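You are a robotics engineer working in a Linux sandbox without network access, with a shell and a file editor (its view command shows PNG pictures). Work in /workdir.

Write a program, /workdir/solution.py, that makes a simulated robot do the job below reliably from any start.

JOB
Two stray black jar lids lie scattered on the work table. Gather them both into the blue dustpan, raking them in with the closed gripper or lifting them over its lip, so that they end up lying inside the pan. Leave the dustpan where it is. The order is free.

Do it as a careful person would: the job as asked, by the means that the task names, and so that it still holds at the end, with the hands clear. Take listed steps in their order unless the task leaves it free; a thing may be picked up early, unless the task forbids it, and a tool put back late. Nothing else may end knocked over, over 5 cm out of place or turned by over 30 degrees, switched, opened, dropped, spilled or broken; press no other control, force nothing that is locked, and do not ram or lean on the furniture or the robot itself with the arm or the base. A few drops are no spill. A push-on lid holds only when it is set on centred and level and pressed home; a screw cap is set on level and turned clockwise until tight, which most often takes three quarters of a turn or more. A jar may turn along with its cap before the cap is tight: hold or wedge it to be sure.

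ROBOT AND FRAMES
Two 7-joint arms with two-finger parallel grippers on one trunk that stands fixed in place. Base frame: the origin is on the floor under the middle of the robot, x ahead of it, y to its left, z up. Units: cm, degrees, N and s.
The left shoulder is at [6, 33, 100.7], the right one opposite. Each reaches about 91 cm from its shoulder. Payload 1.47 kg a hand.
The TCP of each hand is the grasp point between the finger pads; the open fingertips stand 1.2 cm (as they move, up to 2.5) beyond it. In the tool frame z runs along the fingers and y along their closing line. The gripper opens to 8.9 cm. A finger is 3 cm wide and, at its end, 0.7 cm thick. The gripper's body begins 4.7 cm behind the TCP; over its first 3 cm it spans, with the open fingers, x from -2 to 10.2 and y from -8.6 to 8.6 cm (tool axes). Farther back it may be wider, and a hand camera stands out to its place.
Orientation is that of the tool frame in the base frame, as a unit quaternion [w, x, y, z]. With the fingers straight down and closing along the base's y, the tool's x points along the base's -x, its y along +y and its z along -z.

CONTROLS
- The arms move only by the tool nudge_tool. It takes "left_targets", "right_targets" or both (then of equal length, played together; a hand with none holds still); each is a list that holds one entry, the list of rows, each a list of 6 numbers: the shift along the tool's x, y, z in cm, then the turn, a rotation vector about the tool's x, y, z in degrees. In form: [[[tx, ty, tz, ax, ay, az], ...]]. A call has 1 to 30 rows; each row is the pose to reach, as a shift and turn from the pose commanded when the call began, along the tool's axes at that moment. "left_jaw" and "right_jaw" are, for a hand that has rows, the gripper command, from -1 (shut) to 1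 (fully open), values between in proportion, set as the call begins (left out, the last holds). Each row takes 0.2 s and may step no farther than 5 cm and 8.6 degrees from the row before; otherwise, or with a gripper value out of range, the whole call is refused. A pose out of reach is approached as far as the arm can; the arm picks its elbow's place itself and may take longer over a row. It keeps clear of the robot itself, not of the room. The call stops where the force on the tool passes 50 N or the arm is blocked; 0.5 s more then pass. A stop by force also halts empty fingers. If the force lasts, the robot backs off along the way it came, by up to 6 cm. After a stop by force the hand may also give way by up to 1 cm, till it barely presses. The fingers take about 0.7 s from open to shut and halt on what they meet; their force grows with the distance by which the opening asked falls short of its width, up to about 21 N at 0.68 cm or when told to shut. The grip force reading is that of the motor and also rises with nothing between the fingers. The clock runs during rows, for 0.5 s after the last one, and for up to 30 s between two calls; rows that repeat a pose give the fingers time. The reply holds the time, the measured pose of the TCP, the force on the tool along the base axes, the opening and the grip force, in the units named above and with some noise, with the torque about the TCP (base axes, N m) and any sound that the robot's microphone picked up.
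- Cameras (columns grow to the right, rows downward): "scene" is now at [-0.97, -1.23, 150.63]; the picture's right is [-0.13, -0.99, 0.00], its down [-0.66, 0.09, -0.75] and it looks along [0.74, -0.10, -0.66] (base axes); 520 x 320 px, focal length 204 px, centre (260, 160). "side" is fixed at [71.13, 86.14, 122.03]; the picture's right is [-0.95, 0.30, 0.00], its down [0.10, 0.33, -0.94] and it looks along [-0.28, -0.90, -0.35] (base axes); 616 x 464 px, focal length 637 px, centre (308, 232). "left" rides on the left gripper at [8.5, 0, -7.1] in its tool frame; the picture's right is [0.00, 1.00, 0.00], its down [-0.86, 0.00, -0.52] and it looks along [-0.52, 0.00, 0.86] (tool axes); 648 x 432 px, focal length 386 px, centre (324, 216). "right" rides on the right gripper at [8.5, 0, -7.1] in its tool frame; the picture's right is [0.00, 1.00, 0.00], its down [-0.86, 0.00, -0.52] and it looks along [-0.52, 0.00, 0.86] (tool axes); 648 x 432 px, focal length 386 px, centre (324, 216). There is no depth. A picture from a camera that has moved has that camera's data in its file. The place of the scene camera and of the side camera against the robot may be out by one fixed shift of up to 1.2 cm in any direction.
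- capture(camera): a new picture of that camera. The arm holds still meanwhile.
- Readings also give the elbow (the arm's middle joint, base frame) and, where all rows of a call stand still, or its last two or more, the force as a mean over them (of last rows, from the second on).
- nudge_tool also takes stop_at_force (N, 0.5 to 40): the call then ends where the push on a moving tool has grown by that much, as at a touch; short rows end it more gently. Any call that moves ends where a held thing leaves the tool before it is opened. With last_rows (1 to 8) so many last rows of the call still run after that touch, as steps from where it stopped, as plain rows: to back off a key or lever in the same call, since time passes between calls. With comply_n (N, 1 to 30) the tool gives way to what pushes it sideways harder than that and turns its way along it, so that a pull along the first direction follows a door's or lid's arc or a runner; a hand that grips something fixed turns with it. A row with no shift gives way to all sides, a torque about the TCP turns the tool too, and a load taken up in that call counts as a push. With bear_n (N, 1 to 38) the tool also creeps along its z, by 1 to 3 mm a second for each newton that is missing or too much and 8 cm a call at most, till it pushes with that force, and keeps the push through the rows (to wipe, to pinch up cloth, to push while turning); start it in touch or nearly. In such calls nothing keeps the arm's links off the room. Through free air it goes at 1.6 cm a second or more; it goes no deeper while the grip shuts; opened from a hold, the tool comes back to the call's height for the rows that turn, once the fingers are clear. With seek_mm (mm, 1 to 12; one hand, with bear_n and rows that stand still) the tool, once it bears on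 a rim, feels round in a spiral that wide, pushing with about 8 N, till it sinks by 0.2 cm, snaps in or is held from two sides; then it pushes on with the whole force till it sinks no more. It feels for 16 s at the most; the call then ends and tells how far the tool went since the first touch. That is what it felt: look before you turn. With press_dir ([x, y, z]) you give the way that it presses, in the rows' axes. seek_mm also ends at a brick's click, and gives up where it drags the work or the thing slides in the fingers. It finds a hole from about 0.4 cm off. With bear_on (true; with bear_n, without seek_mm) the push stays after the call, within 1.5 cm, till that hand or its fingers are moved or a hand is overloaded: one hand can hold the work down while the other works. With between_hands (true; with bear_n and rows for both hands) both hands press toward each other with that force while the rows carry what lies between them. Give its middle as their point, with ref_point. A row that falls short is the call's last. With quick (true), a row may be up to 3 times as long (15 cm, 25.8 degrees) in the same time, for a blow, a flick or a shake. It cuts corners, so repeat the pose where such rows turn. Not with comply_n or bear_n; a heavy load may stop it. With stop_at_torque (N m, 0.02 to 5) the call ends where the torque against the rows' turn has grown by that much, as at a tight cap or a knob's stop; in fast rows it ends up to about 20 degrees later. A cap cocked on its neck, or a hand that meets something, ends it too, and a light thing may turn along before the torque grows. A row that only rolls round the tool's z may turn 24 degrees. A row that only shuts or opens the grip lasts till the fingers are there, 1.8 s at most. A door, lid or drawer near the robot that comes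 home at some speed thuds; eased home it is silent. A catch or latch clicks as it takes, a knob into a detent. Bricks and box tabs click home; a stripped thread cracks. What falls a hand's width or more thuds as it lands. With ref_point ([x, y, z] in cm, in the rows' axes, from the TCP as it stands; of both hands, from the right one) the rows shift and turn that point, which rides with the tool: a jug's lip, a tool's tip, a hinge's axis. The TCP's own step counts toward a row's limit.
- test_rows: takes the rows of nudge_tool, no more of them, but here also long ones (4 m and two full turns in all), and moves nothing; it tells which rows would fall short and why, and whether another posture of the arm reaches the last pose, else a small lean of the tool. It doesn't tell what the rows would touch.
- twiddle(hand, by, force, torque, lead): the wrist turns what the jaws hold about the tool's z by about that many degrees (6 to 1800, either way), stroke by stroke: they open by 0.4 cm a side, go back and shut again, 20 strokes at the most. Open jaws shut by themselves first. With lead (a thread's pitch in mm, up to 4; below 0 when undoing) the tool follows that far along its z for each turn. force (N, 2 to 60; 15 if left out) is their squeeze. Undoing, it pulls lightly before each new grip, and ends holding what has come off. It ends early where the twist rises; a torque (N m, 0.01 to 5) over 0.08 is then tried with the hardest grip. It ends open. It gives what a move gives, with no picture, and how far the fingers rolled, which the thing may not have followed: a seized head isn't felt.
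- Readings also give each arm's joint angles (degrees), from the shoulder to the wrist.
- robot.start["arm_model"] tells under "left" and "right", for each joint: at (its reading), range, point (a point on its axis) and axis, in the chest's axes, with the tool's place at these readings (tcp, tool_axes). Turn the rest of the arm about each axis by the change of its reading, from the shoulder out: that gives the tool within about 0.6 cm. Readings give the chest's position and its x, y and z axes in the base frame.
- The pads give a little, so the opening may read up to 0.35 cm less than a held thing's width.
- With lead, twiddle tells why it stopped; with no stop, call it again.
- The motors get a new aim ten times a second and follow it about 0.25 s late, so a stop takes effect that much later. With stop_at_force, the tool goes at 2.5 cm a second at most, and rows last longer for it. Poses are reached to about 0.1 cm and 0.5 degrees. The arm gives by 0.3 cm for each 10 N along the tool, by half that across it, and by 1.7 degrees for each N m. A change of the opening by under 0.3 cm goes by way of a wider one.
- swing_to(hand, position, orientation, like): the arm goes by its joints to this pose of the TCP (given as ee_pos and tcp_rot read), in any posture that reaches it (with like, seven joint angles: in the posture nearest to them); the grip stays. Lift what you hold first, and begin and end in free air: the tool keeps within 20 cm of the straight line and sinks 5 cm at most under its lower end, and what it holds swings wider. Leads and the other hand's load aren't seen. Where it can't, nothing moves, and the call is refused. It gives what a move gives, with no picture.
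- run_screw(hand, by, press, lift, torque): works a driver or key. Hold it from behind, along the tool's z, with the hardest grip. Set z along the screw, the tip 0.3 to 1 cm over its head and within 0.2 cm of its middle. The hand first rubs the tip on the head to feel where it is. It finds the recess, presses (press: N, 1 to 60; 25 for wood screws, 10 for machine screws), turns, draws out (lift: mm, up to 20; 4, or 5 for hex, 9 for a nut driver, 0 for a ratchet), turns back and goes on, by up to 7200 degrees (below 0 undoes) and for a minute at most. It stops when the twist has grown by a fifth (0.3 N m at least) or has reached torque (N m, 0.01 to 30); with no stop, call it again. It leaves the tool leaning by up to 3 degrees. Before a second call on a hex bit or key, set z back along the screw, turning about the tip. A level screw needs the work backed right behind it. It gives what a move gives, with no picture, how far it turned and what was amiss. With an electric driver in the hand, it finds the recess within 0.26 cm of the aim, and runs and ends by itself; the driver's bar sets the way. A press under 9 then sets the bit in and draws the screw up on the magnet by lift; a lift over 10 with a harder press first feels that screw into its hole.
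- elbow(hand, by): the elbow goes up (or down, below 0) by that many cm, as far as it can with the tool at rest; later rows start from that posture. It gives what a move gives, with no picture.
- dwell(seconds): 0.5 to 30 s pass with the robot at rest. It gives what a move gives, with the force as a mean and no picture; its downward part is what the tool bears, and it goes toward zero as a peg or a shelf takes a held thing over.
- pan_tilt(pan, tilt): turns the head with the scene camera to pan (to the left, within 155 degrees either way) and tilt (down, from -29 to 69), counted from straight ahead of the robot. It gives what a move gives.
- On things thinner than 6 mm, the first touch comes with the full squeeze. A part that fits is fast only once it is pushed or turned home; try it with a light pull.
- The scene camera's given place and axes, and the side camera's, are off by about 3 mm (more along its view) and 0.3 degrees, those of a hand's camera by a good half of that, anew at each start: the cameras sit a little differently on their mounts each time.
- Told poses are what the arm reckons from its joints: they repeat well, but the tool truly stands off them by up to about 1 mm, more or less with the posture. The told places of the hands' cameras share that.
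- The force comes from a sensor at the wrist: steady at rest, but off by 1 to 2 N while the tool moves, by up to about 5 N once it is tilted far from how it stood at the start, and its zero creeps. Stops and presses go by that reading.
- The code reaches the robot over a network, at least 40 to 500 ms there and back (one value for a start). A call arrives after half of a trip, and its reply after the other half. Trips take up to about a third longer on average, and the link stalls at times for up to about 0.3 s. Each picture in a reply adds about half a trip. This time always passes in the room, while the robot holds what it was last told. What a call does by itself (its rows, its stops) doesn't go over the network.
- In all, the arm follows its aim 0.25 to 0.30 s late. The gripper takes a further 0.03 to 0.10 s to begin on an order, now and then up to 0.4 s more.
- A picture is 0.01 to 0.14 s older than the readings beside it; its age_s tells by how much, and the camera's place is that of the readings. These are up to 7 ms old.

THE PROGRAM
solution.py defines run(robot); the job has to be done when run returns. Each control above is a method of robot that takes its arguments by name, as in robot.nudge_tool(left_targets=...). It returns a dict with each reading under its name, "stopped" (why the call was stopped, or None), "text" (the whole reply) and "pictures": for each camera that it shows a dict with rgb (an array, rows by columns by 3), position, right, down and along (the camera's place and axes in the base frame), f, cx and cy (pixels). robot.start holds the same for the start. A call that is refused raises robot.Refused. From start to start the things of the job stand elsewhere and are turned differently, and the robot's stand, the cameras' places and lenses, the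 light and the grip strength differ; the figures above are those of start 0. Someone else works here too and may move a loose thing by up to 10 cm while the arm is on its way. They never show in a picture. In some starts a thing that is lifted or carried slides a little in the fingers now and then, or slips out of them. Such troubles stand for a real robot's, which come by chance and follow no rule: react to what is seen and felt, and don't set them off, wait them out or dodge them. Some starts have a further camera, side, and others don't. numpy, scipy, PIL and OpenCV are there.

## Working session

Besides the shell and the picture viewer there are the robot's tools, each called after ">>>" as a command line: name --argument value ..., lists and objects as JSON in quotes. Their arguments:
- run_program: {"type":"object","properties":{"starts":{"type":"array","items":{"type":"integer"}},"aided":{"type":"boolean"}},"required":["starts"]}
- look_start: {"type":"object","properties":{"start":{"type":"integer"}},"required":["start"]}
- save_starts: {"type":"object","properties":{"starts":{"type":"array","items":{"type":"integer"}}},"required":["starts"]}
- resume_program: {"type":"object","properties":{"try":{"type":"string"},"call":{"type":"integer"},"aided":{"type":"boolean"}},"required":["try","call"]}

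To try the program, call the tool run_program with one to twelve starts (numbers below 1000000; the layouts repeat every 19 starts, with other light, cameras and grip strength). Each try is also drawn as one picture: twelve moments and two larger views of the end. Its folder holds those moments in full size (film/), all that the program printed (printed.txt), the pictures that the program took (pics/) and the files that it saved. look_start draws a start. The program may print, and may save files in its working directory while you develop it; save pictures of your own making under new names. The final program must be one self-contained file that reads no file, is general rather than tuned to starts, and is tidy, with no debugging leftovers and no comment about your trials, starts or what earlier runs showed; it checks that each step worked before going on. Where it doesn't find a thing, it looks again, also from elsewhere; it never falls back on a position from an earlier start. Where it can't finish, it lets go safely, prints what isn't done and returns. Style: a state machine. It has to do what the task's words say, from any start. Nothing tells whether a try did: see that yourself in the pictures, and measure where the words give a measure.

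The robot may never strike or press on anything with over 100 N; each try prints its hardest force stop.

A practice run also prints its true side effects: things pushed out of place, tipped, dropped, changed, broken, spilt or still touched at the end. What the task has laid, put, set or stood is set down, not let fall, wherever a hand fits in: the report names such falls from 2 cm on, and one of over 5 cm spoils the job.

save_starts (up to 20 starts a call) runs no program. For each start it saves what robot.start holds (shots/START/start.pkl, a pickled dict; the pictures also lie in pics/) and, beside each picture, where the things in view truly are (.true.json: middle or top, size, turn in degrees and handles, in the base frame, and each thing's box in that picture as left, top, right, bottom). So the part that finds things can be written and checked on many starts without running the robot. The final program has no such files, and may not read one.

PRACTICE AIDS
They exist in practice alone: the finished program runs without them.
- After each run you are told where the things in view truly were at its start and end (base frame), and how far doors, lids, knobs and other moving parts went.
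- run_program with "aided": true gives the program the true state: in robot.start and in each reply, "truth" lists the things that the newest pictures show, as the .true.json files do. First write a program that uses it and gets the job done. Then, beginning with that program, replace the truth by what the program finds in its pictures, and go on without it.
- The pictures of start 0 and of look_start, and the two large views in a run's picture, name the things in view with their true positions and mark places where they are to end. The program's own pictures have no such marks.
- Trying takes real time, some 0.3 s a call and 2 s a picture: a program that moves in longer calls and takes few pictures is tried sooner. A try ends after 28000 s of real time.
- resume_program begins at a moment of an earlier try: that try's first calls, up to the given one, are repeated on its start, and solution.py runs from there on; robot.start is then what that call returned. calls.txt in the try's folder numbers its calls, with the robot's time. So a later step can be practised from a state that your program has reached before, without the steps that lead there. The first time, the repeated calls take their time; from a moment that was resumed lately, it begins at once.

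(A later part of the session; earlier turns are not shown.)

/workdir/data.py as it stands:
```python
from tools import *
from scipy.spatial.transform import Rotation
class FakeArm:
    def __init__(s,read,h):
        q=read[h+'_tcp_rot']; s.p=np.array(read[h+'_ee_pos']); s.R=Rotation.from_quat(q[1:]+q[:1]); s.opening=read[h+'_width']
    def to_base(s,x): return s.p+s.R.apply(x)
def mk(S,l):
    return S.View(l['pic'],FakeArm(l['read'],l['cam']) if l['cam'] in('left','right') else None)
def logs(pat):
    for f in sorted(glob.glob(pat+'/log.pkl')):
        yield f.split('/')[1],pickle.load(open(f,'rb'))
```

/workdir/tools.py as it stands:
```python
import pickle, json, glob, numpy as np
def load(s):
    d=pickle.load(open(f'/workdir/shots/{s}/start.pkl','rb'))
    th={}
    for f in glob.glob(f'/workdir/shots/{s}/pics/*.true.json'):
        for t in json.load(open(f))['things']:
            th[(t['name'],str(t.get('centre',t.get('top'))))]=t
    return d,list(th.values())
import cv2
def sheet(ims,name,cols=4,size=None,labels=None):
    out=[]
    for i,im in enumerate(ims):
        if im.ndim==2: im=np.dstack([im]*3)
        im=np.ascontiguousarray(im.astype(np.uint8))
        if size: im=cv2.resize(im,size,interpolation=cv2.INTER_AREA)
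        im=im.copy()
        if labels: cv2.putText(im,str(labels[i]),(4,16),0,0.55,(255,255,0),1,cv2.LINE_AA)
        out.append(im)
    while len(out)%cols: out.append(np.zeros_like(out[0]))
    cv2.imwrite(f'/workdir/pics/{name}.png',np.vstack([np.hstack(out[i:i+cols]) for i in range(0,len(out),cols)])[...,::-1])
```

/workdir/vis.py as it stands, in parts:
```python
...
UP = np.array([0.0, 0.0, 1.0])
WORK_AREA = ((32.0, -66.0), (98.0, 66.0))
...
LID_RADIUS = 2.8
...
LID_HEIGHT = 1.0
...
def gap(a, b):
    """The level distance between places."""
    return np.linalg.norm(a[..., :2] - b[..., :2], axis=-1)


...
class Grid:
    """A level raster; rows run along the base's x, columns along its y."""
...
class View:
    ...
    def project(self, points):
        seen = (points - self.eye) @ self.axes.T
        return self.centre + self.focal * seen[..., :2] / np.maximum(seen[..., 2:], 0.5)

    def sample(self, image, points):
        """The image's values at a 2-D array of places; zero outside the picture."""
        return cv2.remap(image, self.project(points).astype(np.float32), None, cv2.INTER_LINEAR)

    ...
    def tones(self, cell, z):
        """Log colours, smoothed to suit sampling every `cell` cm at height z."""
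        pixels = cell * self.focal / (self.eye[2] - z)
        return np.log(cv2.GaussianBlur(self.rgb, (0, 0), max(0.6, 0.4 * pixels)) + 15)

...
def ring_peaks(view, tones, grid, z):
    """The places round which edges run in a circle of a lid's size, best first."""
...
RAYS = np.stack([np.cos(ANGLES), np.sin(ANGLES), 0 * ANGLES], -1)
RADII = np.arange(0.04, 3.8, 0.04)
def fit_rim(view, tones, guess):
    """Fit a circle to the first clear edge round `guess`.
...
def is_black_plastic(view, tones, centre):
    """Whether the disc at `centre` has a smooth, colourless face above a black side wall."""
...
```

View /workdir/runs/007_start56/film.png

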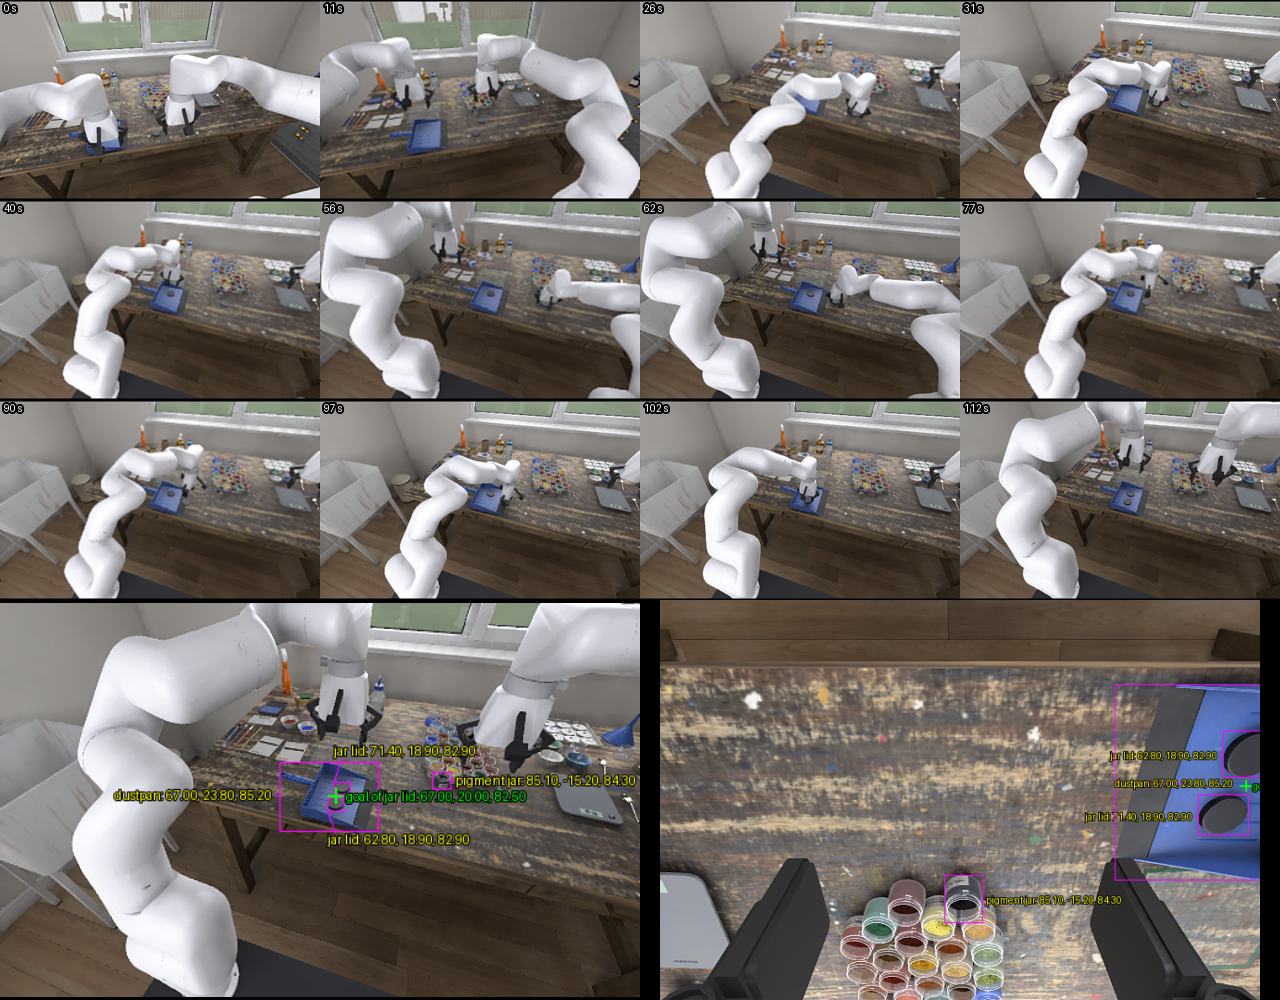

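```bash
cd /workdir && python3 -c "
from tools import *
from PIL import Image
ims=[np.array(Image.open(f'runs/007_start56/pics/{n}.png').convert('RGB')) for n in ('057_left','062_left','071_left','074_left')]
sheet(ims,'a',2)
"
```

```text
(no output)
```

View /workdir/pics/a.png

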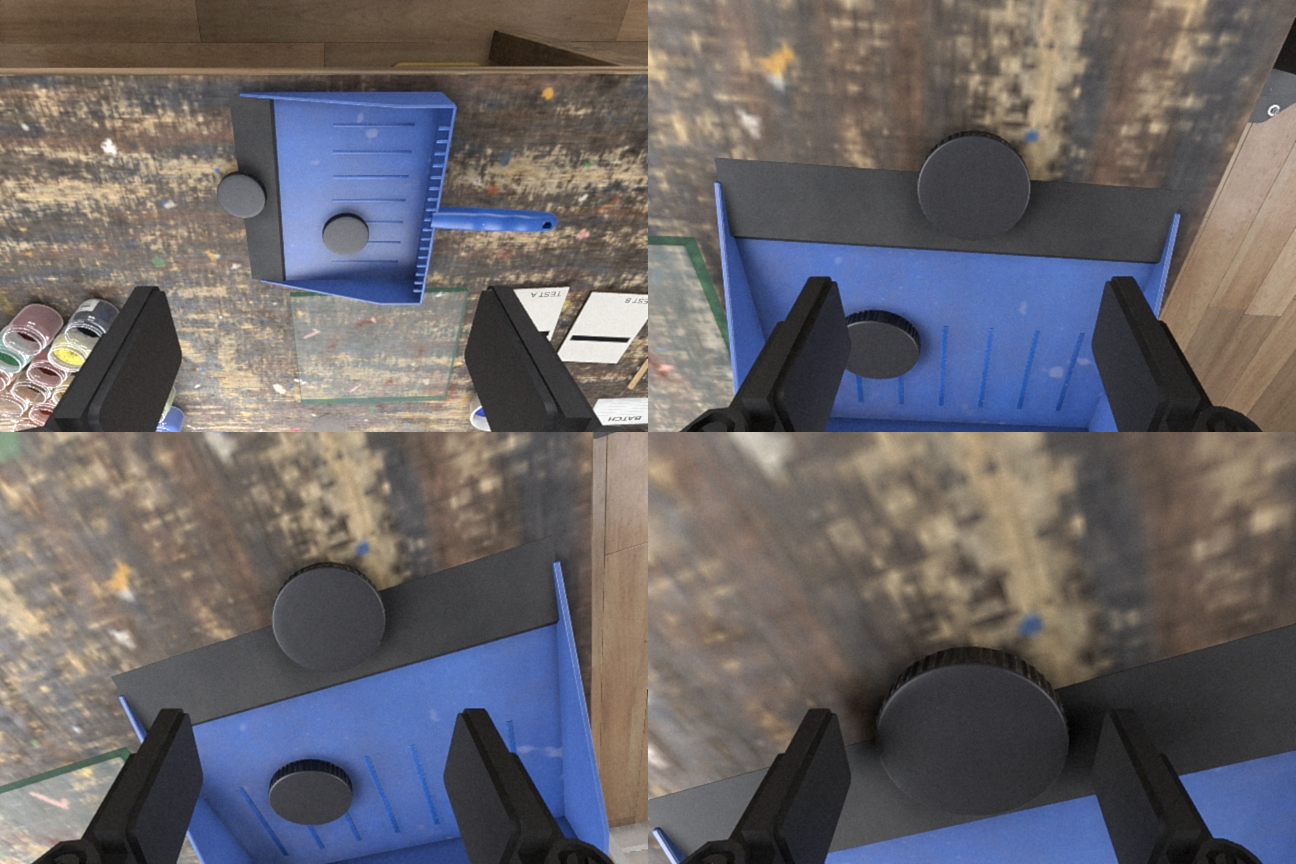

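```bash
cd /workdir && cat > t5.py <<'E'
import sys
from data import *
import vis as S
for name,log in logs(sys.argv[1]):
    for i,l in enumerate(log):
        if l['cam']=='scene' or not l['truth']: continue
        v=mk(S,l)
        for t in l['truth']:
            if t['name']!='jar lid' or t.get('tilt',0)<3: continue
            c=np.array(t['centre']); px=v.project(c)
            if not(20<px[0]<628 and 20<px[1]<400): continue
            for top in (82.85,83.3):
                g=S.Grid(c[:2]-8,c[:2]+8,0.125); tones=v.tones(0.125,top)
                pk=[p for p in S.ring_peaks(v,tones,g,top) if S.gap(p,c)<2]
                r=S.fit_rim(v,tones,pk[0] if pk else np.append(c[:2],top))
                print(name,i,l['tag'],l['cam'],top,len(pk),r and (np.round(r[0]-c,2),round(r[1],2),round(r[2],2),S.is_black_plastic(v,tones,r[0])))
E
python3 t5.py 'runs/007_start5[06]'
```

```text
007_start50 19 survey left 82.85 1 (array([-0.01, -0.09, -0.05]), np.float64(2.73), np.float64(0.99), np.True_)
007_start50 19 survey left 83.3 1 (array([-0.25,  0.01,  0.4 ]), np.float64(2.7), np.float64(0.99), np.True_)
007_start50 20 survey right 82.85 1 (array([ 0.22, -0.15, -0.05]), np.float64(2.85), np.float64(0.79), np.True_)
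007_start50 20 survey right 83.3 1 (array([-0.01, -0.41,  0.4 ]), np.float64(2.82), np.float64(0.78), np.True_)
007_start50 21 approach left 82.85 1 (array([ 0.1 , -0.1 , -0.05]), np.float64(2.77), np.float64(1.0), np.True_)
007_start50 21 approach left 83.3 1 (array([-0.11, -0.03,  0.4 ]), np.float64(2.7), np.float64(1.0), np.True_)
007_start50 22 straddle left 82.85 1 (array([ 0.26,  0.11, -0.05]), np.float64(2.86), np.float64(0.9), np.True_)
007_start50 22 straddle left 83.3 1 (array([-0.09, -0.08,  0.4 ]), np.float64(2.73), np.float64(0.66), np.True_)
007_start56 19 survey left 82.85 1 (array([ 0.43, -0.16,  0.05]), np.float64(2.76), np.float64(0.99), np.True_)
007_start56 19 survey left 83.3 1 (array([ 0.19, -0.04,  0.5 ]), np.float64(2.73), np.float64(0.95), np.True_)
007_start56 20 survey right 82.85 1 (array([-0.04, -0.05,  0.05]), np.float64(2.81), np.float64(1.0), np.True_)
007_start56 20 survey right 83.3 1 (array([-0.29, -0.32,  0.5 ]), np.float64(2.78), np.float64(1.0), np.True_)
007_start56 21 approach left 82.85 1 (array([0.01, 0.42, 0.05]), np.float64(2.91), np.float64(0.94), np.False_)
007_start56 21 approach left 83.3 1 (array([0.02, 0.19, 0.5 ]), np.float64(2.83), np.float64(0.93), np.False_)
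007_start56 22 survey left 82.85 1 (array([ 0.39, -0.17,  0.05]), np.float64(2.75), np.float64(0.99), np.True_)
007_start56 22 survey left 83.3 1 (array([ 0.16, -0.07,  0.5 ]), np.float64(2.73), np.float64(0.92), np.True_)
007_start56 23 survey right 82.85 1 (array([-0.04, -0.02,  0.05]), np.float64(2.83), np.float64(1.0), np.True_)
007_start56 23 survey right 83.3 1 (array([-0.28, -0.29,  0.5 ]), np.float64(2.8), np.float64(1.0), np.True_)
007_start56 24 approach left 82.85 1 (array([0.16, 0.37, 0.05]), np.float64(2.9), np.float64(0.97), np.True_)
007_start56 24 approach left 83.3 1 (array([0.08, 0.15, 0.5 ]), np.float64(2.82), np.float64(0.97), np.True_)
007_start56 25 straddle left 82.85 1 (array([0.13, 0.28, 0.05]), np.float64(2.86), np.float64(0.57), np.True_)
007_start56 25 straddle left 83.3 1 (array([-0.02, -0.12,  0.5 ]), np.float64(2.72), np.float64(0.57), np.True_)
```

```bash
cd /workdir && cat > t6.py <<'E'
import sys
from data import *
import vis as S
from vis import *
def feats(view,tones,centre,radius):
    points = centre + RAYS[:, None] * RADII[:, None]
    sunk = centre + (view.eye - centre) * LID_HEIGHT / (view.eye[2] - centre[2])
    inner = ((view.sample(view.clear, points) > 0) & (RADII < 2.1) & (np.linalg.norm((points - sunk)[..., :2], axis=2) < 2.1))
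    if inner.sum()<500: return None
    face = view.sample(tones, points)[inner]
    x, y, _ = (points[inner] - centre).T
    shading = np.column_stack([x ** i * y ** j for i in range(3) for j in range(3 - i)])
    rough = np.median(np.abs(face - shading @ np.linalg.lstsq(shading, face, rcond=None)[0]))
    r,g,b = face.mean(axis=0)
    toward = (sunk - centre)[:2]
    facing = RAYS[RAYS[:, :2] @ toward >= 0.6 * np.linalg.norm(toward)]
    wall = np.median(view.sample(tones, (centre + LID_RADIUS * facing - UP * LID_HEIGHT / 2)[None]))
    band=centre+facing[None]*(radius+np.linspace(-0.25,0.15,5))[:,None,None]-UP*LID_HEIGHT/2
    wall2=np.median(view.sample(tones,band).mean(2).min(0))
    return dict(tw=np.linalg.norm(toward),rough=rough,br=b-r,gr=g-r,face=g-view.grey,wall=wall-view.grey,wall2=wall2-view.grey)
def one(f):
    out=[]
    name=f.split('/')[1]
    for i,l in enumerate(pickle.load(open(f,'rb'))):
        if l['cam'] not in('left','right') or not l['truth']: continue
        v=mk(S,l)
        if abs(l['read'][l['cam']+'_width']-5.6)<0.8: continue
        T=[np.array(t['centre']) for t in l['truth'] if t['name']=='jar lid']
        g=Grid(*WORK_AREA,0.125); top=83.1; tones=v.tones(0.125,top)
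        for p in ring_peaks(v,tones,g,top):
            r=fit_rim(v,tones,p)
            if not r or r[2]<0.35 or abs(r[1]-2.7)>0.45: continue
            ft=feats(v,tones,r[0],r[1])
            if ft: out.append(dict(name=name,i=i,tag=l.get('tag'),true=any(gap(c,r[0])<1.6 for c in T),c=r[0],rad=r[1],sup=r[2],ok=is_black_plastic(v,tones,r[0]),**ft))
    return out
if __name__=='__main__':
    from multiprocessing import Pool
    fs=sorted(glob.glob('runs/00[5-9]*/log.pkl')+glob.glob('runs/01*/log.pkl'))
    R=sum(Pool(4).map(one,fs),[]); pickle.dump(R,open('cands.pkl','wb')); print(len(fs),len(R))
E
nproc; time python3 t6.py && python3 -c "
import pickle,numpy as np
R=pickle.load(open('cands.pkl','rb'))
def show(r): print(r['name'],r['i'],r['tag'],r['c'].round(1)[:2],*[f'{k}={r[k]:.2f}' for k in ('rad','sup','tw','br','gr','face','wall','wall2')],'rough=%.3f'%r['rough'],r['ok'])
print('true',sum(r['true'] for r in R))
for r in R:
    if r['true'] and (not r['ok'] or r['sup']<0.7): show(r)
print('false')
for r in R:
    if not r['true'] and r['rough']<0.035 and -0.08<r['br']<0.27 and -0.08<r['gr']<0.14: show(r)
"
```

```text
2
20 2116
true 662
007_start48 13 survey [66.5 18.8] rad=2.59 sup=0.76 tw=0.55 br=0.11 gr=0.05 face=0.71 wall=0.34 wall2=-0.17 rough=0.007 False
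007_start56 21 approach [66.   7.2] rad=2.87 sup=0.93 tw=0.52 br=-0.08 gr=-0.02 face=0.25 wall=-0.05 wall2=-0.11 rough=0.008 False
007_start56 21 approach [71.4 19.3] rad=2.79 sup=1.00 tw=1.25 br=-0.06 gr=-0.02 face=0.22 wall=-0.43 wall2=-0.44 rough=0.007 False
007_start56 25 straddle [66.  7.] rad=2.79 sup=0.58 tw=1.00 br=-0.04 gr=-0.01 face=0.21 wall=-0.23 wall2=-0.25 rough=0.010 True
false
005_start1 0 map_table [96.6 42.5] rad=2.96 sup=0.36 tw=1.68 br=0.00 gr=0.04 face=1.38 wall=0.49 wall2=0.25 rough=0.003 False
005_start1 3 map_table [ 88.8 -56.7] rad=2.73 sup=0.39 tw=1.28 br=0.09 gr=0.05 face=0.97 wall=0.03 wall2=-0.12 rough=0.005 True
005_start1 3 map_table [89.  14.2] rad=2.62 sup=0.38 tw=1.31 br=0.04 gr=0.05 face=0.86 wall=0.45 wall2=0.41 rough=0.027 False
005_start1 4 map_table [61.  12.1] rad=2.44 sup=0.38 tw=0.42 br=0.07 gr=0.03 face=0.47 wall=0.46 wall2=0.44 rough=0.014 False
005_start1 11 survey [61.1 12.1] rad=2.55 sup=0.38 tw=0.42 br=0.06 gr=0.03 face=0.47 wall=0.43 wall2=0.45 rough=0.013 False
005_start1 20 approach [ 96.8 -14. ] rad=2.58 sup=0.55 tw=1.81 br=-0.02 gr=-0.04 face=0.65 wall=0.56 wall2=0.48 rough=0.024 False
005_start9 3 map_table [ 88.4 -56.1] rad=2.84 sup=0.44 tw=1.27 br=0.08 gr=0.04 face=0.94 wall=0.02 wall2=-0.25 rough=0.003 True
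005_start9 5 map_table [80.6 25.8] rad=2.57 sup=0.35 tw=1.41 br=0.06 gr=0.03 face=0.28 wall=0.54 wall2=0.70 rough=0.013 False
005_start9 7 survey [80.5 25.9] rad=2.67 sup=0.38 tw=1.41 br=0.07 gr=0.04 face=0.28 wall=0.53 wall2=0.66 rough=0.015 False
005_start9 26 survey [62.2 29.2] rad=2.70 sup=0.36 tw=0.55 br=0.08 gr=0.03 face=0.32 wall=0.47 wall2=0.20 rough=0.008 False
005_start9 46 survey [80.3 28. ] rad=2.57 sup=0.37 tw=0.95 br=0.08 gr=0.04 face=0.45 wall=0.45 wall2=0.42 rough=0.007 False
005_start9 53 survey [80.5 28. ] rad=2.54 sup=0.38 tw=0.96 br=0.07 gr=0.03 face=0.45 wall=0.44 wall2=0.41 rough=0.008 False
005_start9 55 approach [ 96.  -14.2] rad=2.76 sup=0.85 tw=1.74 br=-0.04 gr=-0.04 face=0.62 wall=0.57 wall2=0.49 rough=0.027 False
005_start9 58 survey [80.4 28. ] rad=2.56 sup=0.35 tw=0.96 br=0.07 gr=0.03 face=0.44 wall=0.43 wall2=0.41 rough=0.006 False
005_start9 65 survey [80.3 28.3] rad=2.75 sup=0.40 tw=0.96 br=0.07 gr=0.03 face=0.45 wall=0.43 wall2=0.42 rough=0.007 False
006_start1 0 map_table [96.6 42.5] rad=2.96 sup=0.36 tw=1.68 br=0.00 gr=0.04 face=1.38 wall=0.49 wall2=0.25 rough=0.003 False
006_start1 3 map_table [ 88.9 -56.7] rad=2.86 sup=0.47 tw=1.29 br=0.07 gr=0.04 face=1.00 wall=0.09 wall2=-0.19 rough=0.004 True
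006_start1 5 map_table [60.9 12.1] rad=2.43 sup=0.40 tw=0.83 br=0.06 gr=0.00 face=0.35 wall=0.43 wall2=0.41 rough=0.009 False
006_start1 7 survey [60.9 12.1] rad=2.39 sup=0.38 tw=0.83 br=0.06 gr=0.01 face=0.35 wall=0.43 wall2=0.38 rough=0.011 False
006_start1 12 survey [60.8 12.1] rad=2.42 sup=0.44 tw=0.83 br=0.08 gr=0.04 face=0.35 wall=0.40 wall2=0.36 rough=0.014 False
006_start1 20 approach [ 96.7 -14.1] rad=2.61 sup=0.54 tw=1.80 br=-0.03 gr=-0.04 face=0.63 wall=0.57 wall2=0.46 rough=0.030 False
006_start1 25 approach [ 97.2 -15.1] rad=2.74 sup=0.61 tw=1.89 br=-0.01 gr=-0.01 face=0.66 wall=0.55 wall2=0.47 rough=0.027 False
006_start1 29 survey [60.9 12.1] rad=2.42 sup=0.41 tw=0.83 br=0.08 gr=0.02 face=0.34 wall=0.41 wall2=0.38 rough=0.010 False
006_start13 1 map_table [96. -9.] rad=2.71 sup=0.43 tw=1.60 br=-0.07 gr=-0.05 face=0.69 wall=0.84 wall2=0.83 rough=0.019 False
006_start13 3 map_table [88.8 19.1] rad=2.80 sup=0.51 tw=1.40 br=0.02 gr=0.04 face=0.84 wall=0.39 wall2=0.36 rough=0.019 False
006_start13 15 approach [96.5 -9. ] rad=2.75 sup=0.74 tw=1.93 br=-0.07 gr=-0.05 face=0.57 wall=0.43 wall2=0.41 rough=0.008 False
006_start14 0 map_table [80.   3.4] rad=2.60 sup=0.35 tw=1.24 br=0.09 gr=0.04 face=0.69 wall=0.66 wall2=0.65 rough=0.005 False
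006_start14 2 map_table [ 89.1 -19.3] rad=2.51 sup=0.64 tw=1.41 br=0.12 gr=0.03 face=0.29 wall=0.20 wall2=0.10 rough=0.027 False
006_start14 3 map_table [62.5  3.2] rad=2.40 sup=0.40 tw=0.69 br=0.06 gr=0.03 face=0.28 wall=0.34 wall2=0.32 rough=0.009 False
006_start14 15 approach [ 96.5 -19.6] rad=2.76 sup=0.82 tw=1.79 br=-0.02 gr=-0.03 face=0.63 wall=0.55 wall2=0.50 rough=0.017 False
006_start3 2 map_table [82.6 41.6] rad=2.76 sup=0.42 tw=0.91 br=-0.01 gr=0.01 face=1.36 wall=0.36 wall2=0.24 rough=0.002 False
006_start3 2 map_table [82.2 46.3] rad=2.49 sup=0.38 tw=0.97 br=-0.01 gr=0.01 face=1.32 wall=0.54 wall2=0.87 rough=0.015 False
006_start3 2 map_table [74.6 41.1] rad=2.56 sup=0.36 tw=0.74 br=0.06 gr=0.03 face=0.28 wall=0.30 wall2=0.26 rough=0.011 False
006_start3 4 map_table [83.1 54.2] rad=2.76 sup=0.43 tw=1.39 br=-0.01 gr=0.02 face=1.35 wall=0.29 wall2=0.09 rough=0.002 False
006_start3 5 map_table [ 83.4 -56.3] rad=2.83 sup=0.40 tw=1.44 br=0.08 gr=0.04 face=1.02 wall=0.14 wall2=-0.08 rough=0.002 True
006_start3 6 survey [83.1 54.2] rad=2.75 sup=0.40 tw=1.39 br=-0.01 gr=0.01 face=1.34 wall=0.25 wall2=0.08 rough=0.003 False
006_start3 7 survey [ 83.5 -56.3] rad=2.85 sup=0.38 tw=1.44 br=0.08 gr=0.05 face=1.03 wall=0.22 wall2=-0.08 rough=0.002 True
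006_start3 14 survey [ 97.9 -11. ] rad=2.79 sup=0.57 tw=1.36 br=0.02 gr=0.09 face=1.24 wall=1.09 wall2=1.05 rough=0.034 False
006_start3 18 survey [83.  54.1] rad=2.72 sup=0.41 tw=1.38 br=-0.00 gr=0.01 face=1.34 wall=0.31 wall2=0.07 rough=0.002 False
006_start3 24 survey [ 83.4 -56.2] rad=2.83 sup=0.44 tw=1.44 br=0.07 gr=0.04 face=1.00 wall=0.09 wall2=-0.12 rough=0.002 True
006_start3 31 survey [ 83.5 -56.3] rad=2.90 sup=0.46 tw=1.43 br=0.08 gr=0.04 face=1.01 wall=0.11 wall2=-0.21 rough=0.002 True
006_start6 1 map_table [ 96.5 -10.5] rad=2.51 sup=0.86 tw=1.60 br=-0.06 gr=0.12 face=0.95 wall=1.11 wall2=0.99 rough=0.021 False
006_start6 3 map_table [ 78.6 -55.9] rad=2.70 sup=0.35 tw=1.09 br=0.06 gr=0.03 face=0.91 wall=-0.37 wall2=-0.39 rough=0.004 True
006_start6 4 map_table [62.9 14.2] rad=2.69 sup=0.36 tw=0.45 br=-0.04 gr=-0.03 face=0.43 wall=0.81 wall2=0.51 rough=0.017 False
006_start6 5 map_table [ 78.9 -55.7] rad=2.63 sup=0.45 tw=1.34 br=0.07 gr=0.03 face=0.94 wall=-0.35 wall2=-0.37 rough=0.003 True
006_start6 6 survey [62.9 14.2] rad=2.70 sup=0.36 tw=0.45 br=-0.04 gr=-0.02 face=0.44 wall=0.76 wall2=0.50 rough=0.017 False
006_start6 7 survey [ 78.9 -55.8] rad=2.58 sup=0.46 tw=1.34 br=0.08 gr=0.05 face=0.94 wall=-0.37 wall2=-0.37 rough=0.003 True
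006_start6 13 survey [62.9 14.3] rad=2.62 sup=0.38 tw=0.46 br=-0.04 gr=-0.03 face=0.42 wall=0.81 wall2=0.48 rough=0.017 False
006_start6 14 survey [ 78.9 -55.7] rad=2.54 sup=0.43 tw=1.34 br=0.07 gr=0.05 face=0.98 wall=-0.34 wall2=-0.33 rough=0.003 True
006_start6 19 survey [ 78.9 -55.6] rad=2.52 sup=0.43 tw=1.34 br=0.08 gr=0.04 face=0.95 wall=-0.37 wall2=-0.40 rough=0.003 True
006_start6 25 survey [62.9 14.1] rad=2.74 sup=0.37 tw=0.46 br=-0.04 gr=-0.02 face=0.46 wall=0.86 wall2=0.58 rough=0.019 False
006_start6 26 survey [ 78.9 -55.8] rad=2.54 sup=0.49 tw=1.34 br=0.07 gr=0.03 face=0.98 wall=-0.36 wall2=-0.34 rough=0.003 True
006_start9 0 map_table [97.4 42.3] rad=2.79 sup=0.36 tw=1.69 br=0.03 gr=0.02 face=1.32 wall=0.14 wall2=-0.27 rough=0.001 True
006_start9 3 map_table [ 88.2 -56.2] rad=2.72 sup=0.38 tw=1.27 br=0.08 gr=0.04 face=0.96 wall=0.07 wall2=-0.13 rough=0.003 True
006_start9 11 survey [80.9 26. ] rad=2.65 sup=0.37 tw=0.95 br=0.08 gr=0.03 face=0.47 wall=0.45 wall2=0.43 rough=0.006 False
006_start9 20 approach [ 96.2 -14.2] rad=2.71 sup=0.64 tw=1.81 br=-0.03 gr=-0.03 face=0.61 wall=0.53 wall2=0.45 rough=0.018 False
006_start9 35 survey [62.3 28.7] rad=2.49 sup=0.36 tw=0.55 br=0.08 gr=0.03 face=0.32 wall=0.51 wall2=0.26 rough=0.008 False
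007_start38 0 map_table [49.8 17.2] rad=2.40 sup=0.37 tw=0.38 br=0.07 gr=0.03 face=0.42 wall=0.43 wall2=0.41 rough=0.012 False
007_start38 1 map_table [96.4 -5. ] rad=2.58 sup=0.65 tw=1.63 br=-0.03 gr=0.10 face=0.97 wall=1.12 wall2=1.12 rough=0.010 False
007_start38 1 map_table [94.1 -5.6] rad=2.63 sup=0.50 tw=1.57 br=-0.02 gr=0.10 face=1.14 wall=1.08 wall2=1.06 rough=0.024 False
007_start38 5 map_table [93.7 -5.7] rad=2.63 sup=0.64 tw=1.27 br=-0.06 gr=0.11 face=1.06 wall=1.07 wall2=1.06 rough=0.031 False
007_start38 5 map_table [95.4 -5.4] rad=2.53 sup=0.69 tw=1.32 br=-0.08 gr=0.12 face=0.94 wall=1.10 wall2=1.07 rough=0.016 False
007_start38 6 survey [68.  18.4] rad=2.65 sup=0.40 tw=0.59 br=0.08 gr=0.04 face=0.52 wall=0.51 wall2=0.49 rough=0.011 False
007_start38 7 survey [93.6 -5.7] rad=2.60 sup=0.56 tw=1.27 br=-0.04 gr=0.11 face=1.03 wall=1.06 wall2=1.07 rough=0.034 False
007_start38 7 survey [95.5 -5.4] rad=2.54 sup=0.70 tw=1.32 br=-0.06 gr=0.12 face=0.91 wall=1.08 wall2=1.06 rough=0.021 False
007_start38 13 survey [93.6 -5.8] rad=2.66 sup=0.61 tw=1.27 br=-0.06 gr=0.11 face=1.06 wall=1.06 wall2=1.04 rough=0.026 False
007_start38 17 survey [68.2 18.4] rad=2.48 sup=0.38 tw=0.59 br=0.07 gr=0.03 face=0.50 wall=0.49 wall2=0.49 rough=0.012 False
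007_start38 18 survey [93.6 -5.8] rad=2.64 sup=0.58 tw=1.27 br=-0.05 gr=0.12 face=1.05 wall=1.08 wall2=1.08 rough=0.023 False
007_start38 18 survey [95.5 -5.4] rad=2.54 sup=0.76 tw=1.32 br=-0.07 gr=0.13 face=0.92 wall=1.09 wall2=1.07 rough=0.015 False
007_start38 24 survey [68.  18.4] rad=2.55 sup=0.39 tw=0.59 br=0.08 gr=0.05 face=0.51 wall=0.50 wall2=0.49 rough=0.011 False
007_start38 25 survey [93.6 -5.9] rad=2.61 sup=0.58 tw=1.27 br=-0.05 gr=0.11 face=1.02 wall=1.06 wall2=1.07 rough=0.023 False
007_start40 2 map_table [82.4 41.5] rad=2.62 sup=0.37 tw=0.90 br=0.02 gr=0.03 face=1.25 wall=0.42 wall2=0.16 rough=0.010 False
007_start40 2 map_table [72.2 30.4] rad=2.54 sup=0.42 tw=0.53 br=0.07 gr=0.03 face=0.32 wall=0.30 wall2=0.27 rough=0.014 False
007_start40 3 map_table [ 84.1 -60.6] rad=2.51 sup=0.41 tw=1.27 br=0.08 gr=0.03 face=0.96 wall=-0.28 wall2=-0.34 rough=0.003 True
007_start40 6 survey [82.9 27.9] rad=2.62 sup=0.38 tw=1.02 br=0.00 gr=0.02 face=0.89 wall=0.51 wall2=0.43 rough=0.017 False
007_start40 8 approach [ 95.1 -33.2] rad=2.70 sup=0.55 tw=3.14 br=0.01 gr=-0.01 face=1.05 wall=1.02 wall2=1.02 rough=0.012 False
007_start42 0 map_table [60.4 32.5] rad=2.57 sup=0.40 tw=0.71 br=0.05 gr=0.03 face=0.38 wall=0.67 wall2=0.44 rough=0.011 False
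007_start42 1 map_table [ 96.  -14.3] rad=2.60 sup=0.40 tw=1.57 br=-0.03 gr=-0.03 face=0.70 wall=0.85 wall2=0.86 rough=0.031 False
007_start42 3 map_table [ 88.8 -56.4] rad=2.80 sup=0.37 tw=1.28 br=0.08 gr=0.05 face=0.95 wall=0.04 wall2=-0.12 rough=0.002 True
007_start42 3 map_table [88.5 14.4] rad=2.75 sup=0.44 tw=1.31 br=0.02 gr=0.04 face=0.85 wall=0.41 wall2=0.40 rough=0.022 False
007_start42 6 survey [60.4 32.3] rad=2.49 sup=0.36 tw=0.57 br=0.06 gr=0.03 face=0.29 wall=0.71 wall2=0.37 rough=0.010 False
007_start42 6 survey [78.8 32.7] rad=2.64 sup=0.35 tw=0.97 br=0.05 gr=0.03 face=0.40 wall=0.40 wall2=0.38 rough=0.011 False
007_start42 13 survey [60.5 32.3] rad=2.49 sup=0.40 tw=0.58 br=0.07 gr=0.03 face=0.30 wall=0.66 wall2=0.27 rough=0.011 False
007_start42 15 approach [ 96.5 -14.2] rad=2.80 sup=0.83 tw=1.78 br=-0.02 gr=-0.03 face=0.63 wall=0.54 wall2=0.48 rough=0.017 False
007_start42 18 survey [60.  32.4] rad=2.57 sup=0.35 tw=0.57 br=0.07 gr=0.04 face=0.27 wall=0.68 wall2=0.48 rough=0.010 False
007_start42 30 survey [60.3 32.3] rad=2.45 sup=0.40 tw=0.57 br=0.06 gr=0.03 face=0.29 wall=0.73 wall2=0.35 rough=0.011 False
007_start43 2 map_table [82.6 41.6] rad=2.78 sup=0.37 tw=0.91 br=-0.02 gr=-0.01 face=1.31 wall=0.41 wall2=0.26 rough=0.002 False
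007_start43 2 map_table [82.2 46.2] rad=2.60 sup=0.37 tw=0.97 br=-0.01 gr=-0.01 face=1.29 wall=0.68 wall2=0.82 rough=0.009 False
007_start43 3 map_table [76.3  7.7] rad=2.28 sup=0.36 tw=0.97 br=0.06 gr=0.03 face=0.37 wall=0.47 wall2=0.46 rough=0.008 False
007_start43 4 map_table [57.1  8.8] rad=2.30 sup=0.36 tw=0.35 br=0.06 gr=0.02 face=0.40 wall=0.30 wall2=0.35 rough=0.011 False
007_start43 6 survey [57.1  8.8] rad=2.30 sup=0.42 tw=0.35 br=0.06 gr=0.03 face=0.39 wall=0.24 wall2=0.34 rough=0.013 True
007_start43 7 survey [57.5  8.2] rad=2.38 sup=0.45 tw=0.70 br=0.06 gr=0.03 face=0.30 wall=0.33 wall2=0.33 rough=0.009 False
007_start43 13 survey [57.1  8.8] rad=2.32 sup=0.39 tw=0.35 br=0.06 gr=0.03 face=0.39 wall=0.31 wall2=0.35 rough=0.012 False
007_start43 14 survey [ 84.3 -55.9] rad=2.67 sup=0.36 tw=1.45 br=0.07 gr=0.05 face=1.02 wall=-0.19 wall2=-0.21 rough=0.006 True
007_start43 14 survey [57.5  8.2] rad=2.40 sup=0.39 tw=0.70 br=0.05 gr=0.03 face=0.35 wall=0.38 wall2=0.37 rough=0.010 False
007_start43 15 approach [ 90.7 -14.2] rad=2.94 sup=0.76 tw=1.89 br=-0.00 gr=-0.02 face=0.57 wall=0.95 wall2=0.69 rough=0.018 False
007_start43 20 survey [83.1 54.2] rad=2.78 sup=0.46 tw=1.39 br=-0.01 gr=0.02 face=1.32 wall=0.27 wall2=0.10 rough=0.004 False
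007_start43 21 survey [ 83.9 -56.3] rad=2.88 sup=0.46 tw=1.45 br=0.09 gr=0.05 face=0.95 wall=-0.11 wall2=-0.38 rough=0.004 True
007_start45 1 map_table [56.7  8.5] rad=2.44 sup=0.35 tw=0.94 br=0.07 gr=0.04 face=0.43 wall=0.43 wall2=0.45 rough=0.007 False
007_start45 2 map_table [82.8 41.7] rad=2.81 sup=0.49 tw=0.92 br=0.03 gr=0.03 face=1.32 wall=0.34 wall2=0.10 rough=0.001 False
007_start45 3 map_table [ 83.7 -56.2] rad=2.67 sup=0.36 tw=1.18 br=0.08 gr=0.04 face=0.99 wall=-0.19 wall2=-0.22 rough=0.002 True
007_start45 3 map_table [75.6 10.3] rad=2.48 sup=0.37 tw=1.01 br=0.07 gr=0.03 face=0.40 wall=0.50 wall2=0.39 rough=0.007 False
007_start45 4 map_table [83.2 54.3] rad=2.64 sup=0.35 tw=1.39 br=0.02 gr=0.03 face=1.29 wall=0.26 wall2=0.04 rough=0.001 False
007_start45 5 map_table [ 83.7 -56.5] rad=2.91 sup=0.53 tw=1.44 br=0.09 gr=0.05 face=1.06 wall=0.16 wall2=-0.27 rough=0.002 True
007_start45 6 survey [83.2 54.3] rad=2.66 sup=0.35 tw=1.39 br=0.02 gr=0.03 face=1.29 wall=0.26 wall2=0.07 rough=0.002 False
007_start45 7 survey [ 83.7 -56.5] rad=2.89 sup=0.53 tw=1.44 br=0.09 gr=0.04 face=1.04 wall=0.11 wall2=-0.26 rough=0.002 True
007_start45 7 survey [56.9  8.7] rad=2.41 sup=0.41 tw=0.71 br=0.06 gr=0.02 face=0.34 wall=0.37 wall2=0.36 rough=0.007 False
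007_start45 13 survey [83.2 54.2] rad=2.61 sup=0.36 tw=1.39 br=0.02 gr=0.03 face=1.29 wall=0.22 wall2=0.03 rough=0.002 True
007_start45 14 survey [ 83.7 -56.5] rad=2.89 sup=0.54 tw=1.44 br=0.09 gr=0.04 face=1.04 wall=0.18 wall2=-0.24 rough=0.002 True
007_start45 14 survey [56.9  8.7] rad=2.43 sup=0.38 tw=0.70 br=0.06 gr=0.02 face=0.34 wall=0.38 wall2=0.38 rough=0.009 False
007_start45 15 approach [ 91.6 -14.2] rad=2.72 sup=0.56 tw=1.93 br=-0.08 gr=-0.05 face=0.57 wall=0.41 wall2=0.35 rough=0.007 False
007_start45 20 survey [83.2 54.3] rad=2.72 sup=0.37 tw=1.39 br=0.01 gr=0.02 face=1.29 wall=0.24 wall2=0.06 rough=0.001 True
007_start45 21 survey [ 83.7 -56.5] rad=2.93 sup=0.50 tw=1.44 br=0.09 gr=0.05 face=1.05 wall=0.17 wall2=-0.30 rough=0.003 True
007_start46 1 map_table [57.   8.1] rad=2.39 sup=0.54 tw=0.94 br=0.06 gr=0.03 face=0.37 wall=0.41 wall2=0.37 rough=0.011 False
007_start46 2 map_table [ 84.4 -14.4] rad=2.69 sup=0.65 tw=1.24 br=0.13 gr=0.03 face=0.31 wall=0.26 wall2=0.08 rough=0.028 False
007_start46 2 map_table [57.8  8.6] rad=2.72 sup=0.38 tw=0.37 br=0.06 gr=0.03 face=0.39 wall=0.48 wall2=0.19 rough=0.012 False
007_start46 3 map_table [76.  8.] rad=2.40 sup=0.47 tw=0.97 br=0.07 gr=0.03 face=0.38 wall=0.48 wall2=0.37 rough=0.012 False
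007_start46 5 map_table [57.3  8.2] rad=2.35 sup=0.51 tw=0.69 br=0.06 gr=0.02 face=0.32 wall=0.37 wall2=0.34 rough=0.012 False
007_start46 7 survey [57.2  8.1] rad=2.28 sup=0.42 tw=0.69 br=0.06 gr=0.03 face=0.32 wall=0.40 wall2=0.35 rough=0.015 False
007_start46 14 survey [57.3  8.2] rad=2.33 sup=0.46 tw=0.69 br=0.07 gr=0.04 face=0.32 wall=0.39 wall2=0.35 rough=0.014 False
007_start46 15 approach [ 91.6 -14.4] rad=2.81 sup=0.80 tw=1.93 br=-0.05 gr=-0.04 face=0.58 wall=0.43 wall2=0.38 rough=0.010 False
007_start46 20 survey [83.4 54. ] rad=2.69 sup=0.36 tw=1.39 br=0.02 gr=0.02 face=1.34 wall=0.29 wall2=0.09 rough=0.002 False
007_start46 21 survey [ 83.5 -56.5] rad=2.89 sup=0.60 tw=1.44 br=0.09 gr=0.04 face=0.92 wall=-0.13 wall2=-0.46 rough=0.005 True
007_start46 21 survey [57.2  8.2] rad=2.32 sup=0.49 tw=0.69 br=0.06 gr=0.02 face=0.32 wall=0.39 wall2=0.34 rough=0.012 False
007_start48 1 map_table [ 96.9 -10.3] rad=2.53 sup=0.85 tw=1.61 br=-0.03 gr=0.14 face=0.95 wall=1.14 wall2=1.09 rough=0.012 False
007_start48 2 map_table [ 79.4 -14.1] rad=2.69 sup=0.68 tw=1.15 br=0.11 gr=0.03 face=0.29 wall=0.25 wall2=0.06 rough=0.034 False
007_start48 3 map_table [ 93.8 -10.5] rad=2.49 sup=0.87 tw=1.08 br=-0.05 gr=0.14 face=1.01 wall=1.07 wall2=1.04 rough=0.032 False
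007_start48 4 map_table [52.4  8.7] rad=2.30 sup=0.38 tw=0.26 br=0.07 gr=0.03 face=0.36 wall=0.41 wall2=0.31 rough=0.012 True
007_start48 4 map_table [77.2 46. ] rad=2.50 sup=0.37 tw=1.13 br=0.03 gr=0.02 face=1.34 wall=0.55 wall2=0.91 rough=0.017 False
007_start48 5 map_table [ 94.4 -11. ] rad=2.47 sup=0.73 tw=1.27 br=-0.04 gr=0.14 face=0.99 wall=1.09 wall2=1.10 rough=0.034 False
007_start48 5 map_table [ 78.9 -56. ] rad=2.44 sup=0.41 tw=1.35 br=0.10 gr=0.05 face=0.88 wall=-0.38 wall2=-0.27 rough=0.004 True
007_start48 6 survey [52.5  8.8] rad=2.45 sup=0.46 tw=0.26 br=0.08 gr=0.03 face=0.35 wall=0.50 wall2=0.26 rough=0.013 True
007_start48 6 survey [70.7  8.5] rad=2.68 sup=0.38 tw=0.68 br=0.08 gr=0.03 face=0.53 wall=0.51 wall2=0.49 rough=0.014 False
007_start48 6 survey [77.4 45.9] rad=2.65 sup=0.36 tw=1.13 br=0.05 gr=0.04 face=1.33 wall=0.89 wall2=0.88 rough=0.010 False
007_start48 7 survey [ 94.4 -11. ] rad=2.46 sup=0.79 tw=1.27 br=-0.05 gr=0.14 face=1.00 wall=1.09 wall2=1.10 rough=0.034 False
007_start48 7 survey [ 79. -56.] rad=2.45 sup=0.46 tw=1.35 br=0.10 gr=0.06 face=0.88 wall=-0.38 wall2=-0.25 rough=0.004 True
007_start48 13 survey [52.4  8.7] rad=2.27 sup=0.51 tw=0.26 br=0.07 gr=0.03 face=0.37 wall=0.40 wall2=0.31 rough=0.015 True
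007_start48 14 survey [ 79.1 -55.9] rad=2.50 sup=0.42 tw=1.35 br=0.11 gr=0.06 face=0.87 wall=-0.38 wall2=-0.33 rough=0.004 True
007_start48 21 survey [ 78.9 -55.8] rad=2.35 sup=0.40 tw=1.35 br=0.11 gr=0.06 face=0.90 wall=-0.34 wall2=-0.32 rough=0.004 True
007_start49 0 map_table [90.8 41.7] rad=2.81 sup=0.39 tw=1.53 br=0.06 gr=0.06 face=1.38 wall=1.36 wall2=1.35 rough=0.002 False
007_start49 1 map_table [ 96.1 -14.9] rad=2.54 sup=0.39 tw=1.57 br=-0.03 gr=-0.03 face=0.68 wall=0.79 wall2=0.84 rough=0.029 False
007_start49 3 map_table [ 88.7 -56.5] rad=2.82 sup=0.36 tw=1.27 br=0.09 gr=0.04 face=0.87 wall=0.05 wall2=-0.20 rough=0.004 True
007_start49 3 map_table [75.6  4.3] rad=2.40 sup=0.38 tw=0.89 br=0.07 gr=0.03 face=0.36 wall=0.43 wall2=0.38 rough=0.009 False
007_start49 3 map_table [66.   6.1] rad=2.39 sup=0.42 tw=0.80 br=0.05 gr=0.02 face=0.33 wall=0.55 wall2=0.36 rough=0.013 False
007_start49 5 map_table [65.7  6.3] rad=2.37 sup=0.36 tw=0.78 br=0.06 gr=0.03 face=0.43 wall=0.57 wall2=0.41 rough=0.010 False
007_start49 13 survey [75.   4.7] rad=2.67 sup=0.38 tw=0.82 br=0.08 gr=0.04 face=0.48 wall=0.46 wall2=0.45 rough=0.011 False
007_start49 14 survey [56.9  7.9] rad=2.32 sup=0.35 tw=0.69 br=0.07 gr=0.04 face=0.35 wall=0.43 wall2=0.34 rough=0.010 False
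007_start49 15 approach [ 97.  -14.4] rad=2.79 sup=0.76 tw=1.95 br=-0.05 gr=-0.04 face=0.61 wall=0.47 wall2=0.45 rough=0.007 False
007_start50 2 map_table [82.2 46.2] rad=2.55 sup=0.38 tw=0.97 br=-0.00 gr=0.02 face=1.30 wall=0.43 wall2=0.73 rough=0.014 False
007_start50 4 map_table [75.4  8.4] rad=2.57 sup=0.35 tw=0.80 br=0.07 gr=0.03 face=0.53 wall=0.51 wall2=0.51 rough=0.010 False
007_start50 5 map_table [57.3  8.2] rad=2.43 sup=0.47 tw=0.69 br=0.06 gr=0.03 face=0.29 wall=0.32 wall2=0.32 rough=0.010 False
007_start50 7 survey [57.4  8.2] rad=2.43 sup=0.47 tw=0.69 br=0.07 gr=0.04 face=0.27 wall=0.32 wall2=0.30 rough=0.011 False
007_start50 15 approach [ 91.6 -14.5] rad=2.76 sup=0.80 tw=1.94 br=-0.05 gr=-0.04 face=0.60 wall=0.46 wall2=0.41 rough=0.011 False
007_start50 26 survey [ 83.2 -56.4] rad=2.82 sup=0.48 tw=1.43 br=0.09 gr=0.05 face=0.91 wall=-0.04 wall2=-0.25 rough=0.005 True
007_start50 26 survey [57.5  8.3] rad=2.43 sup=0.47 tw=0.70 br=0.07 gr=0.03 face=0.27 wall=0.31 wall2=0.29 rough=0.012 False
007_start53 5 map_table [57.4 13.3] rad=2.39 sup=0.44 tw=0.81 br=0.06 gr=0.04 face=0.34 wall=0.41 wall2=0.37 rough=0.011 False
007_start53 7 survey [57.5 13.3] rad=2.44 sup=0.45 tw=0.81 br=0.05 gr=0.02 face=0.33 wall=0.38 wall2=0.37 rough=0.011 False
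007_start53 14 survey [57.4 13.3] rad=2.40 sup=0.41 tw=0.82 br=0.05 gr=0.02 face=0.33 wall=0.40 wall2=0.37 rough=0.010 False
007_start53 19 survey [57.4 13.3] rad=2.40 sup=0.44 tw=0.82 br=0.04 gr=0.02 face=0.33 wall=0.38 wall2=0.36 rough=0.011 False
007_start53 26 survey [57.6 13.2] rad=2.40 sup=0.44 tw=0.82 br=0.06 gr=0.03 face=0.37 wall=0.42 wall2=0.41 rough=0.011 False
007_start54 0 map_table [82.7 37.1] rad=2.59 sup=0.38 tw=1.30 br=0.00 gr=0.03 face=0.95 wall=0.57 wall2=0.51 rough=0.017 False
007_start54 3 map_table [ 83.8 -51.7] rad=2.89 sup=0.41 tw=1.10 br=0.09 gr=0.04 face=0.84 wall=0.02 wall2=-0.34 rough=0.004 True
007_start54 6 survey [57.2 13.6] rad=2.34 sup=0.41 tw=0.31 br=0.07 gr=0.03 face=0.39 wall=0.33 wall2=0.38 rough=0.012 False
007_start54 12 survey [57.2 13.6] rad=2.37 sup=0.41 tw=0.31 br=0.07 gr=0.03 face=0.38 wall=0.33 wall2=0.38 rough=0.014 False
007_start54 13 survey [57.  13.3] rad=2.30 sup=0.37 tw=0.82 br=0.04 gr=0.01 face=0.25 wall=0.34 wall2=0.29 rough=0.009 False
007_start54 17 survey [57.1 13.6] rad=2.31 sup=0.46 tw=0.31 br=0.07 gr=0.03 face=0.39 wall=0.31 wall2=0.39 rough=0.016 False
007_start54 18 survey [57.2 13.5] rad=2.47 sup=0.40 tw=0.82 br=0.06 gr=0.03 face=0.26 wall=0.33 wall2=0.29 rough=0.012 False
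007_start54 18 survey [75.4 13.5] rad=2.43 sup=0.41 tw=1.09 br=0.06 gr=0.02 face=0.42 wall=0.44 wall2=0.39 rough=0.008 False
007_start54 24 survey [57.2 13.8] rad=2.35 sup=0.41 tw=0.31 br=0.07 gr=0.04 face=0.38 wall=0.30 wall2=0.39 rough=0.011 False
007_start54 25 survey [57.3 13.5] rad=2.55 sup=0.42 tw=0.83 br=0.06 gr=0.02 face=0.25 wall=0.33 wall2=0.29 rough=0.009 False
007_start56 0 map_table [57.5  8.8] rad=2.49 sup=0.35 tw=0.65 br=0.06 gr=0.03 face=0.41 wall=0.56 wall2=0.42 rough=0.010 False
007_start56 1 map_table [56.7  8. ] rad=2.40 sup=0.42 tw=0.93 br=0.05 gr=0.02 face=0.38 wall=0.41 wall2=0.38 rough=0.010 False
007_start56 2 map_table [57.8  8.8] rad=2.57 sup=0.42 tw=0.36 br=0.06 gr=0.03 face=0.29 wall=0.46 wall2=0.10 rough=0.016 False
007_start56 4 map_table [57.5  8.6] rad=2.30 sup=0.44 tw=0.37 br=0.06 gr=0.03 face=0.33 wall=0.25 wall2=0.30 rough=0.014 False
007_start56 5 map_table [ 83.3 -56.3] rad=2.87 sup=0.58 tw=1.43 br=0.10 gr=0.06 face=0.98 wall=-0.03 wall2=-0.35 rough=0.005 True
007_start56 5 map_table [57.1  8. ] rad=2.47 sup=0.35 tw=0.69 br=0.07 gr=0.04 face=0.33 wall=0.39 wall2=0.35 rough=0.009 False
007_start56 6 survey [57.4  8.6] rad=2.30 sup=0.38 tw=0.36 br=0.08 gr=0.04 face=0.34 wall=0.27 wall2=0.31 rough=0.013 False
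007_start56 7 survey [ 83.3 -56.3] rad=2.89 sup=0.55 tw=1.44 br=0.09 gr=0.05 face=0.97 wall=-0.01 wall2=-0.34 rough=0.004 True
007_start56 7 survey [57.1  8.1] rad=2.42 sup=0.48 tw=0.69 br=0.06 gr=0.03 face=0.34 wall=0.37 wall2=0.35 rough=0.011 False
007_start56 13 survey [57.5  8.6] rad=2.33 sup=0.44 tw=0.37 br=0.08 gr=0.04 face=0.34 wall=0.31 wall2=0.30 rough=0.014 False
007_start56 14 survey [ 83.3 -56.3] rad=2.89 sup=0.60 tw=1.44 br=0.08 gr=0.05 face=1.00 wall=-0.02 wall2=-0.32 rough=0.006 True
007_start56 15 approach [ 91.6 -14.2] rad=2.78 sup=0.80 tw=1.97 br=-0.04 gr=-0.04 face=0.55 wall=0.43 wall2=0.35 rough=0.008 False
007_start56 20 survey [ 83.4 -56.3] rad=2.87 sup=0.57 tw=1.44 br=0.09 gr=0.06 face=1.00 wall=-0.06 wall2=-0.32 rough=0.005 True
007_start56 22 survey [57.5  8.6] rad=2.35 sup=0.40 tw=0.37 br=0.06 gr=0.03 face=0.33 wall=0.28 wall2=0.31 rough=0.013 False
007_start56 23 survey [ 83.3 -56.3] rad=2.88 sup=0.57 tw=1.43 br=0.08 gr=0.04 face=0.98 wall=-0.04 wall2=-0.37 rough=0.006 True
007_start56 23 survey [57.   8.1] rad=2.34 sup=0.53 tw=0.69 br=0.06 gr=0.02 face=0.34 wall=0.41 wall2=0.38 rough=0.011 False
007_start56 24 approach [57.8  8.4] rad=2.48 sup=0.38 tw=0.66 br=-0.07 gr=-0.01 face=0.29 wall=0.32 wall2=0.33 rough=0.010 False
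007_start56 28 survey [57.5  8.6] rad=2.31 sup=0.46 tw=0.36 br=0.08 gr=0.04 face=0.34 wall=0.27 wall2=0.30 rough=0.012 False
007_start56 29 survey [ 83.3 -56.3] rad=2.88 sup=0.54 tw=1.43 br=0.09 gr=0.03 face=0.98 wall=-0.05 wall2=-0.32 rough=0.005 True
real	1m37.246s
user	3m1.430s
sys	0m9.612s
```

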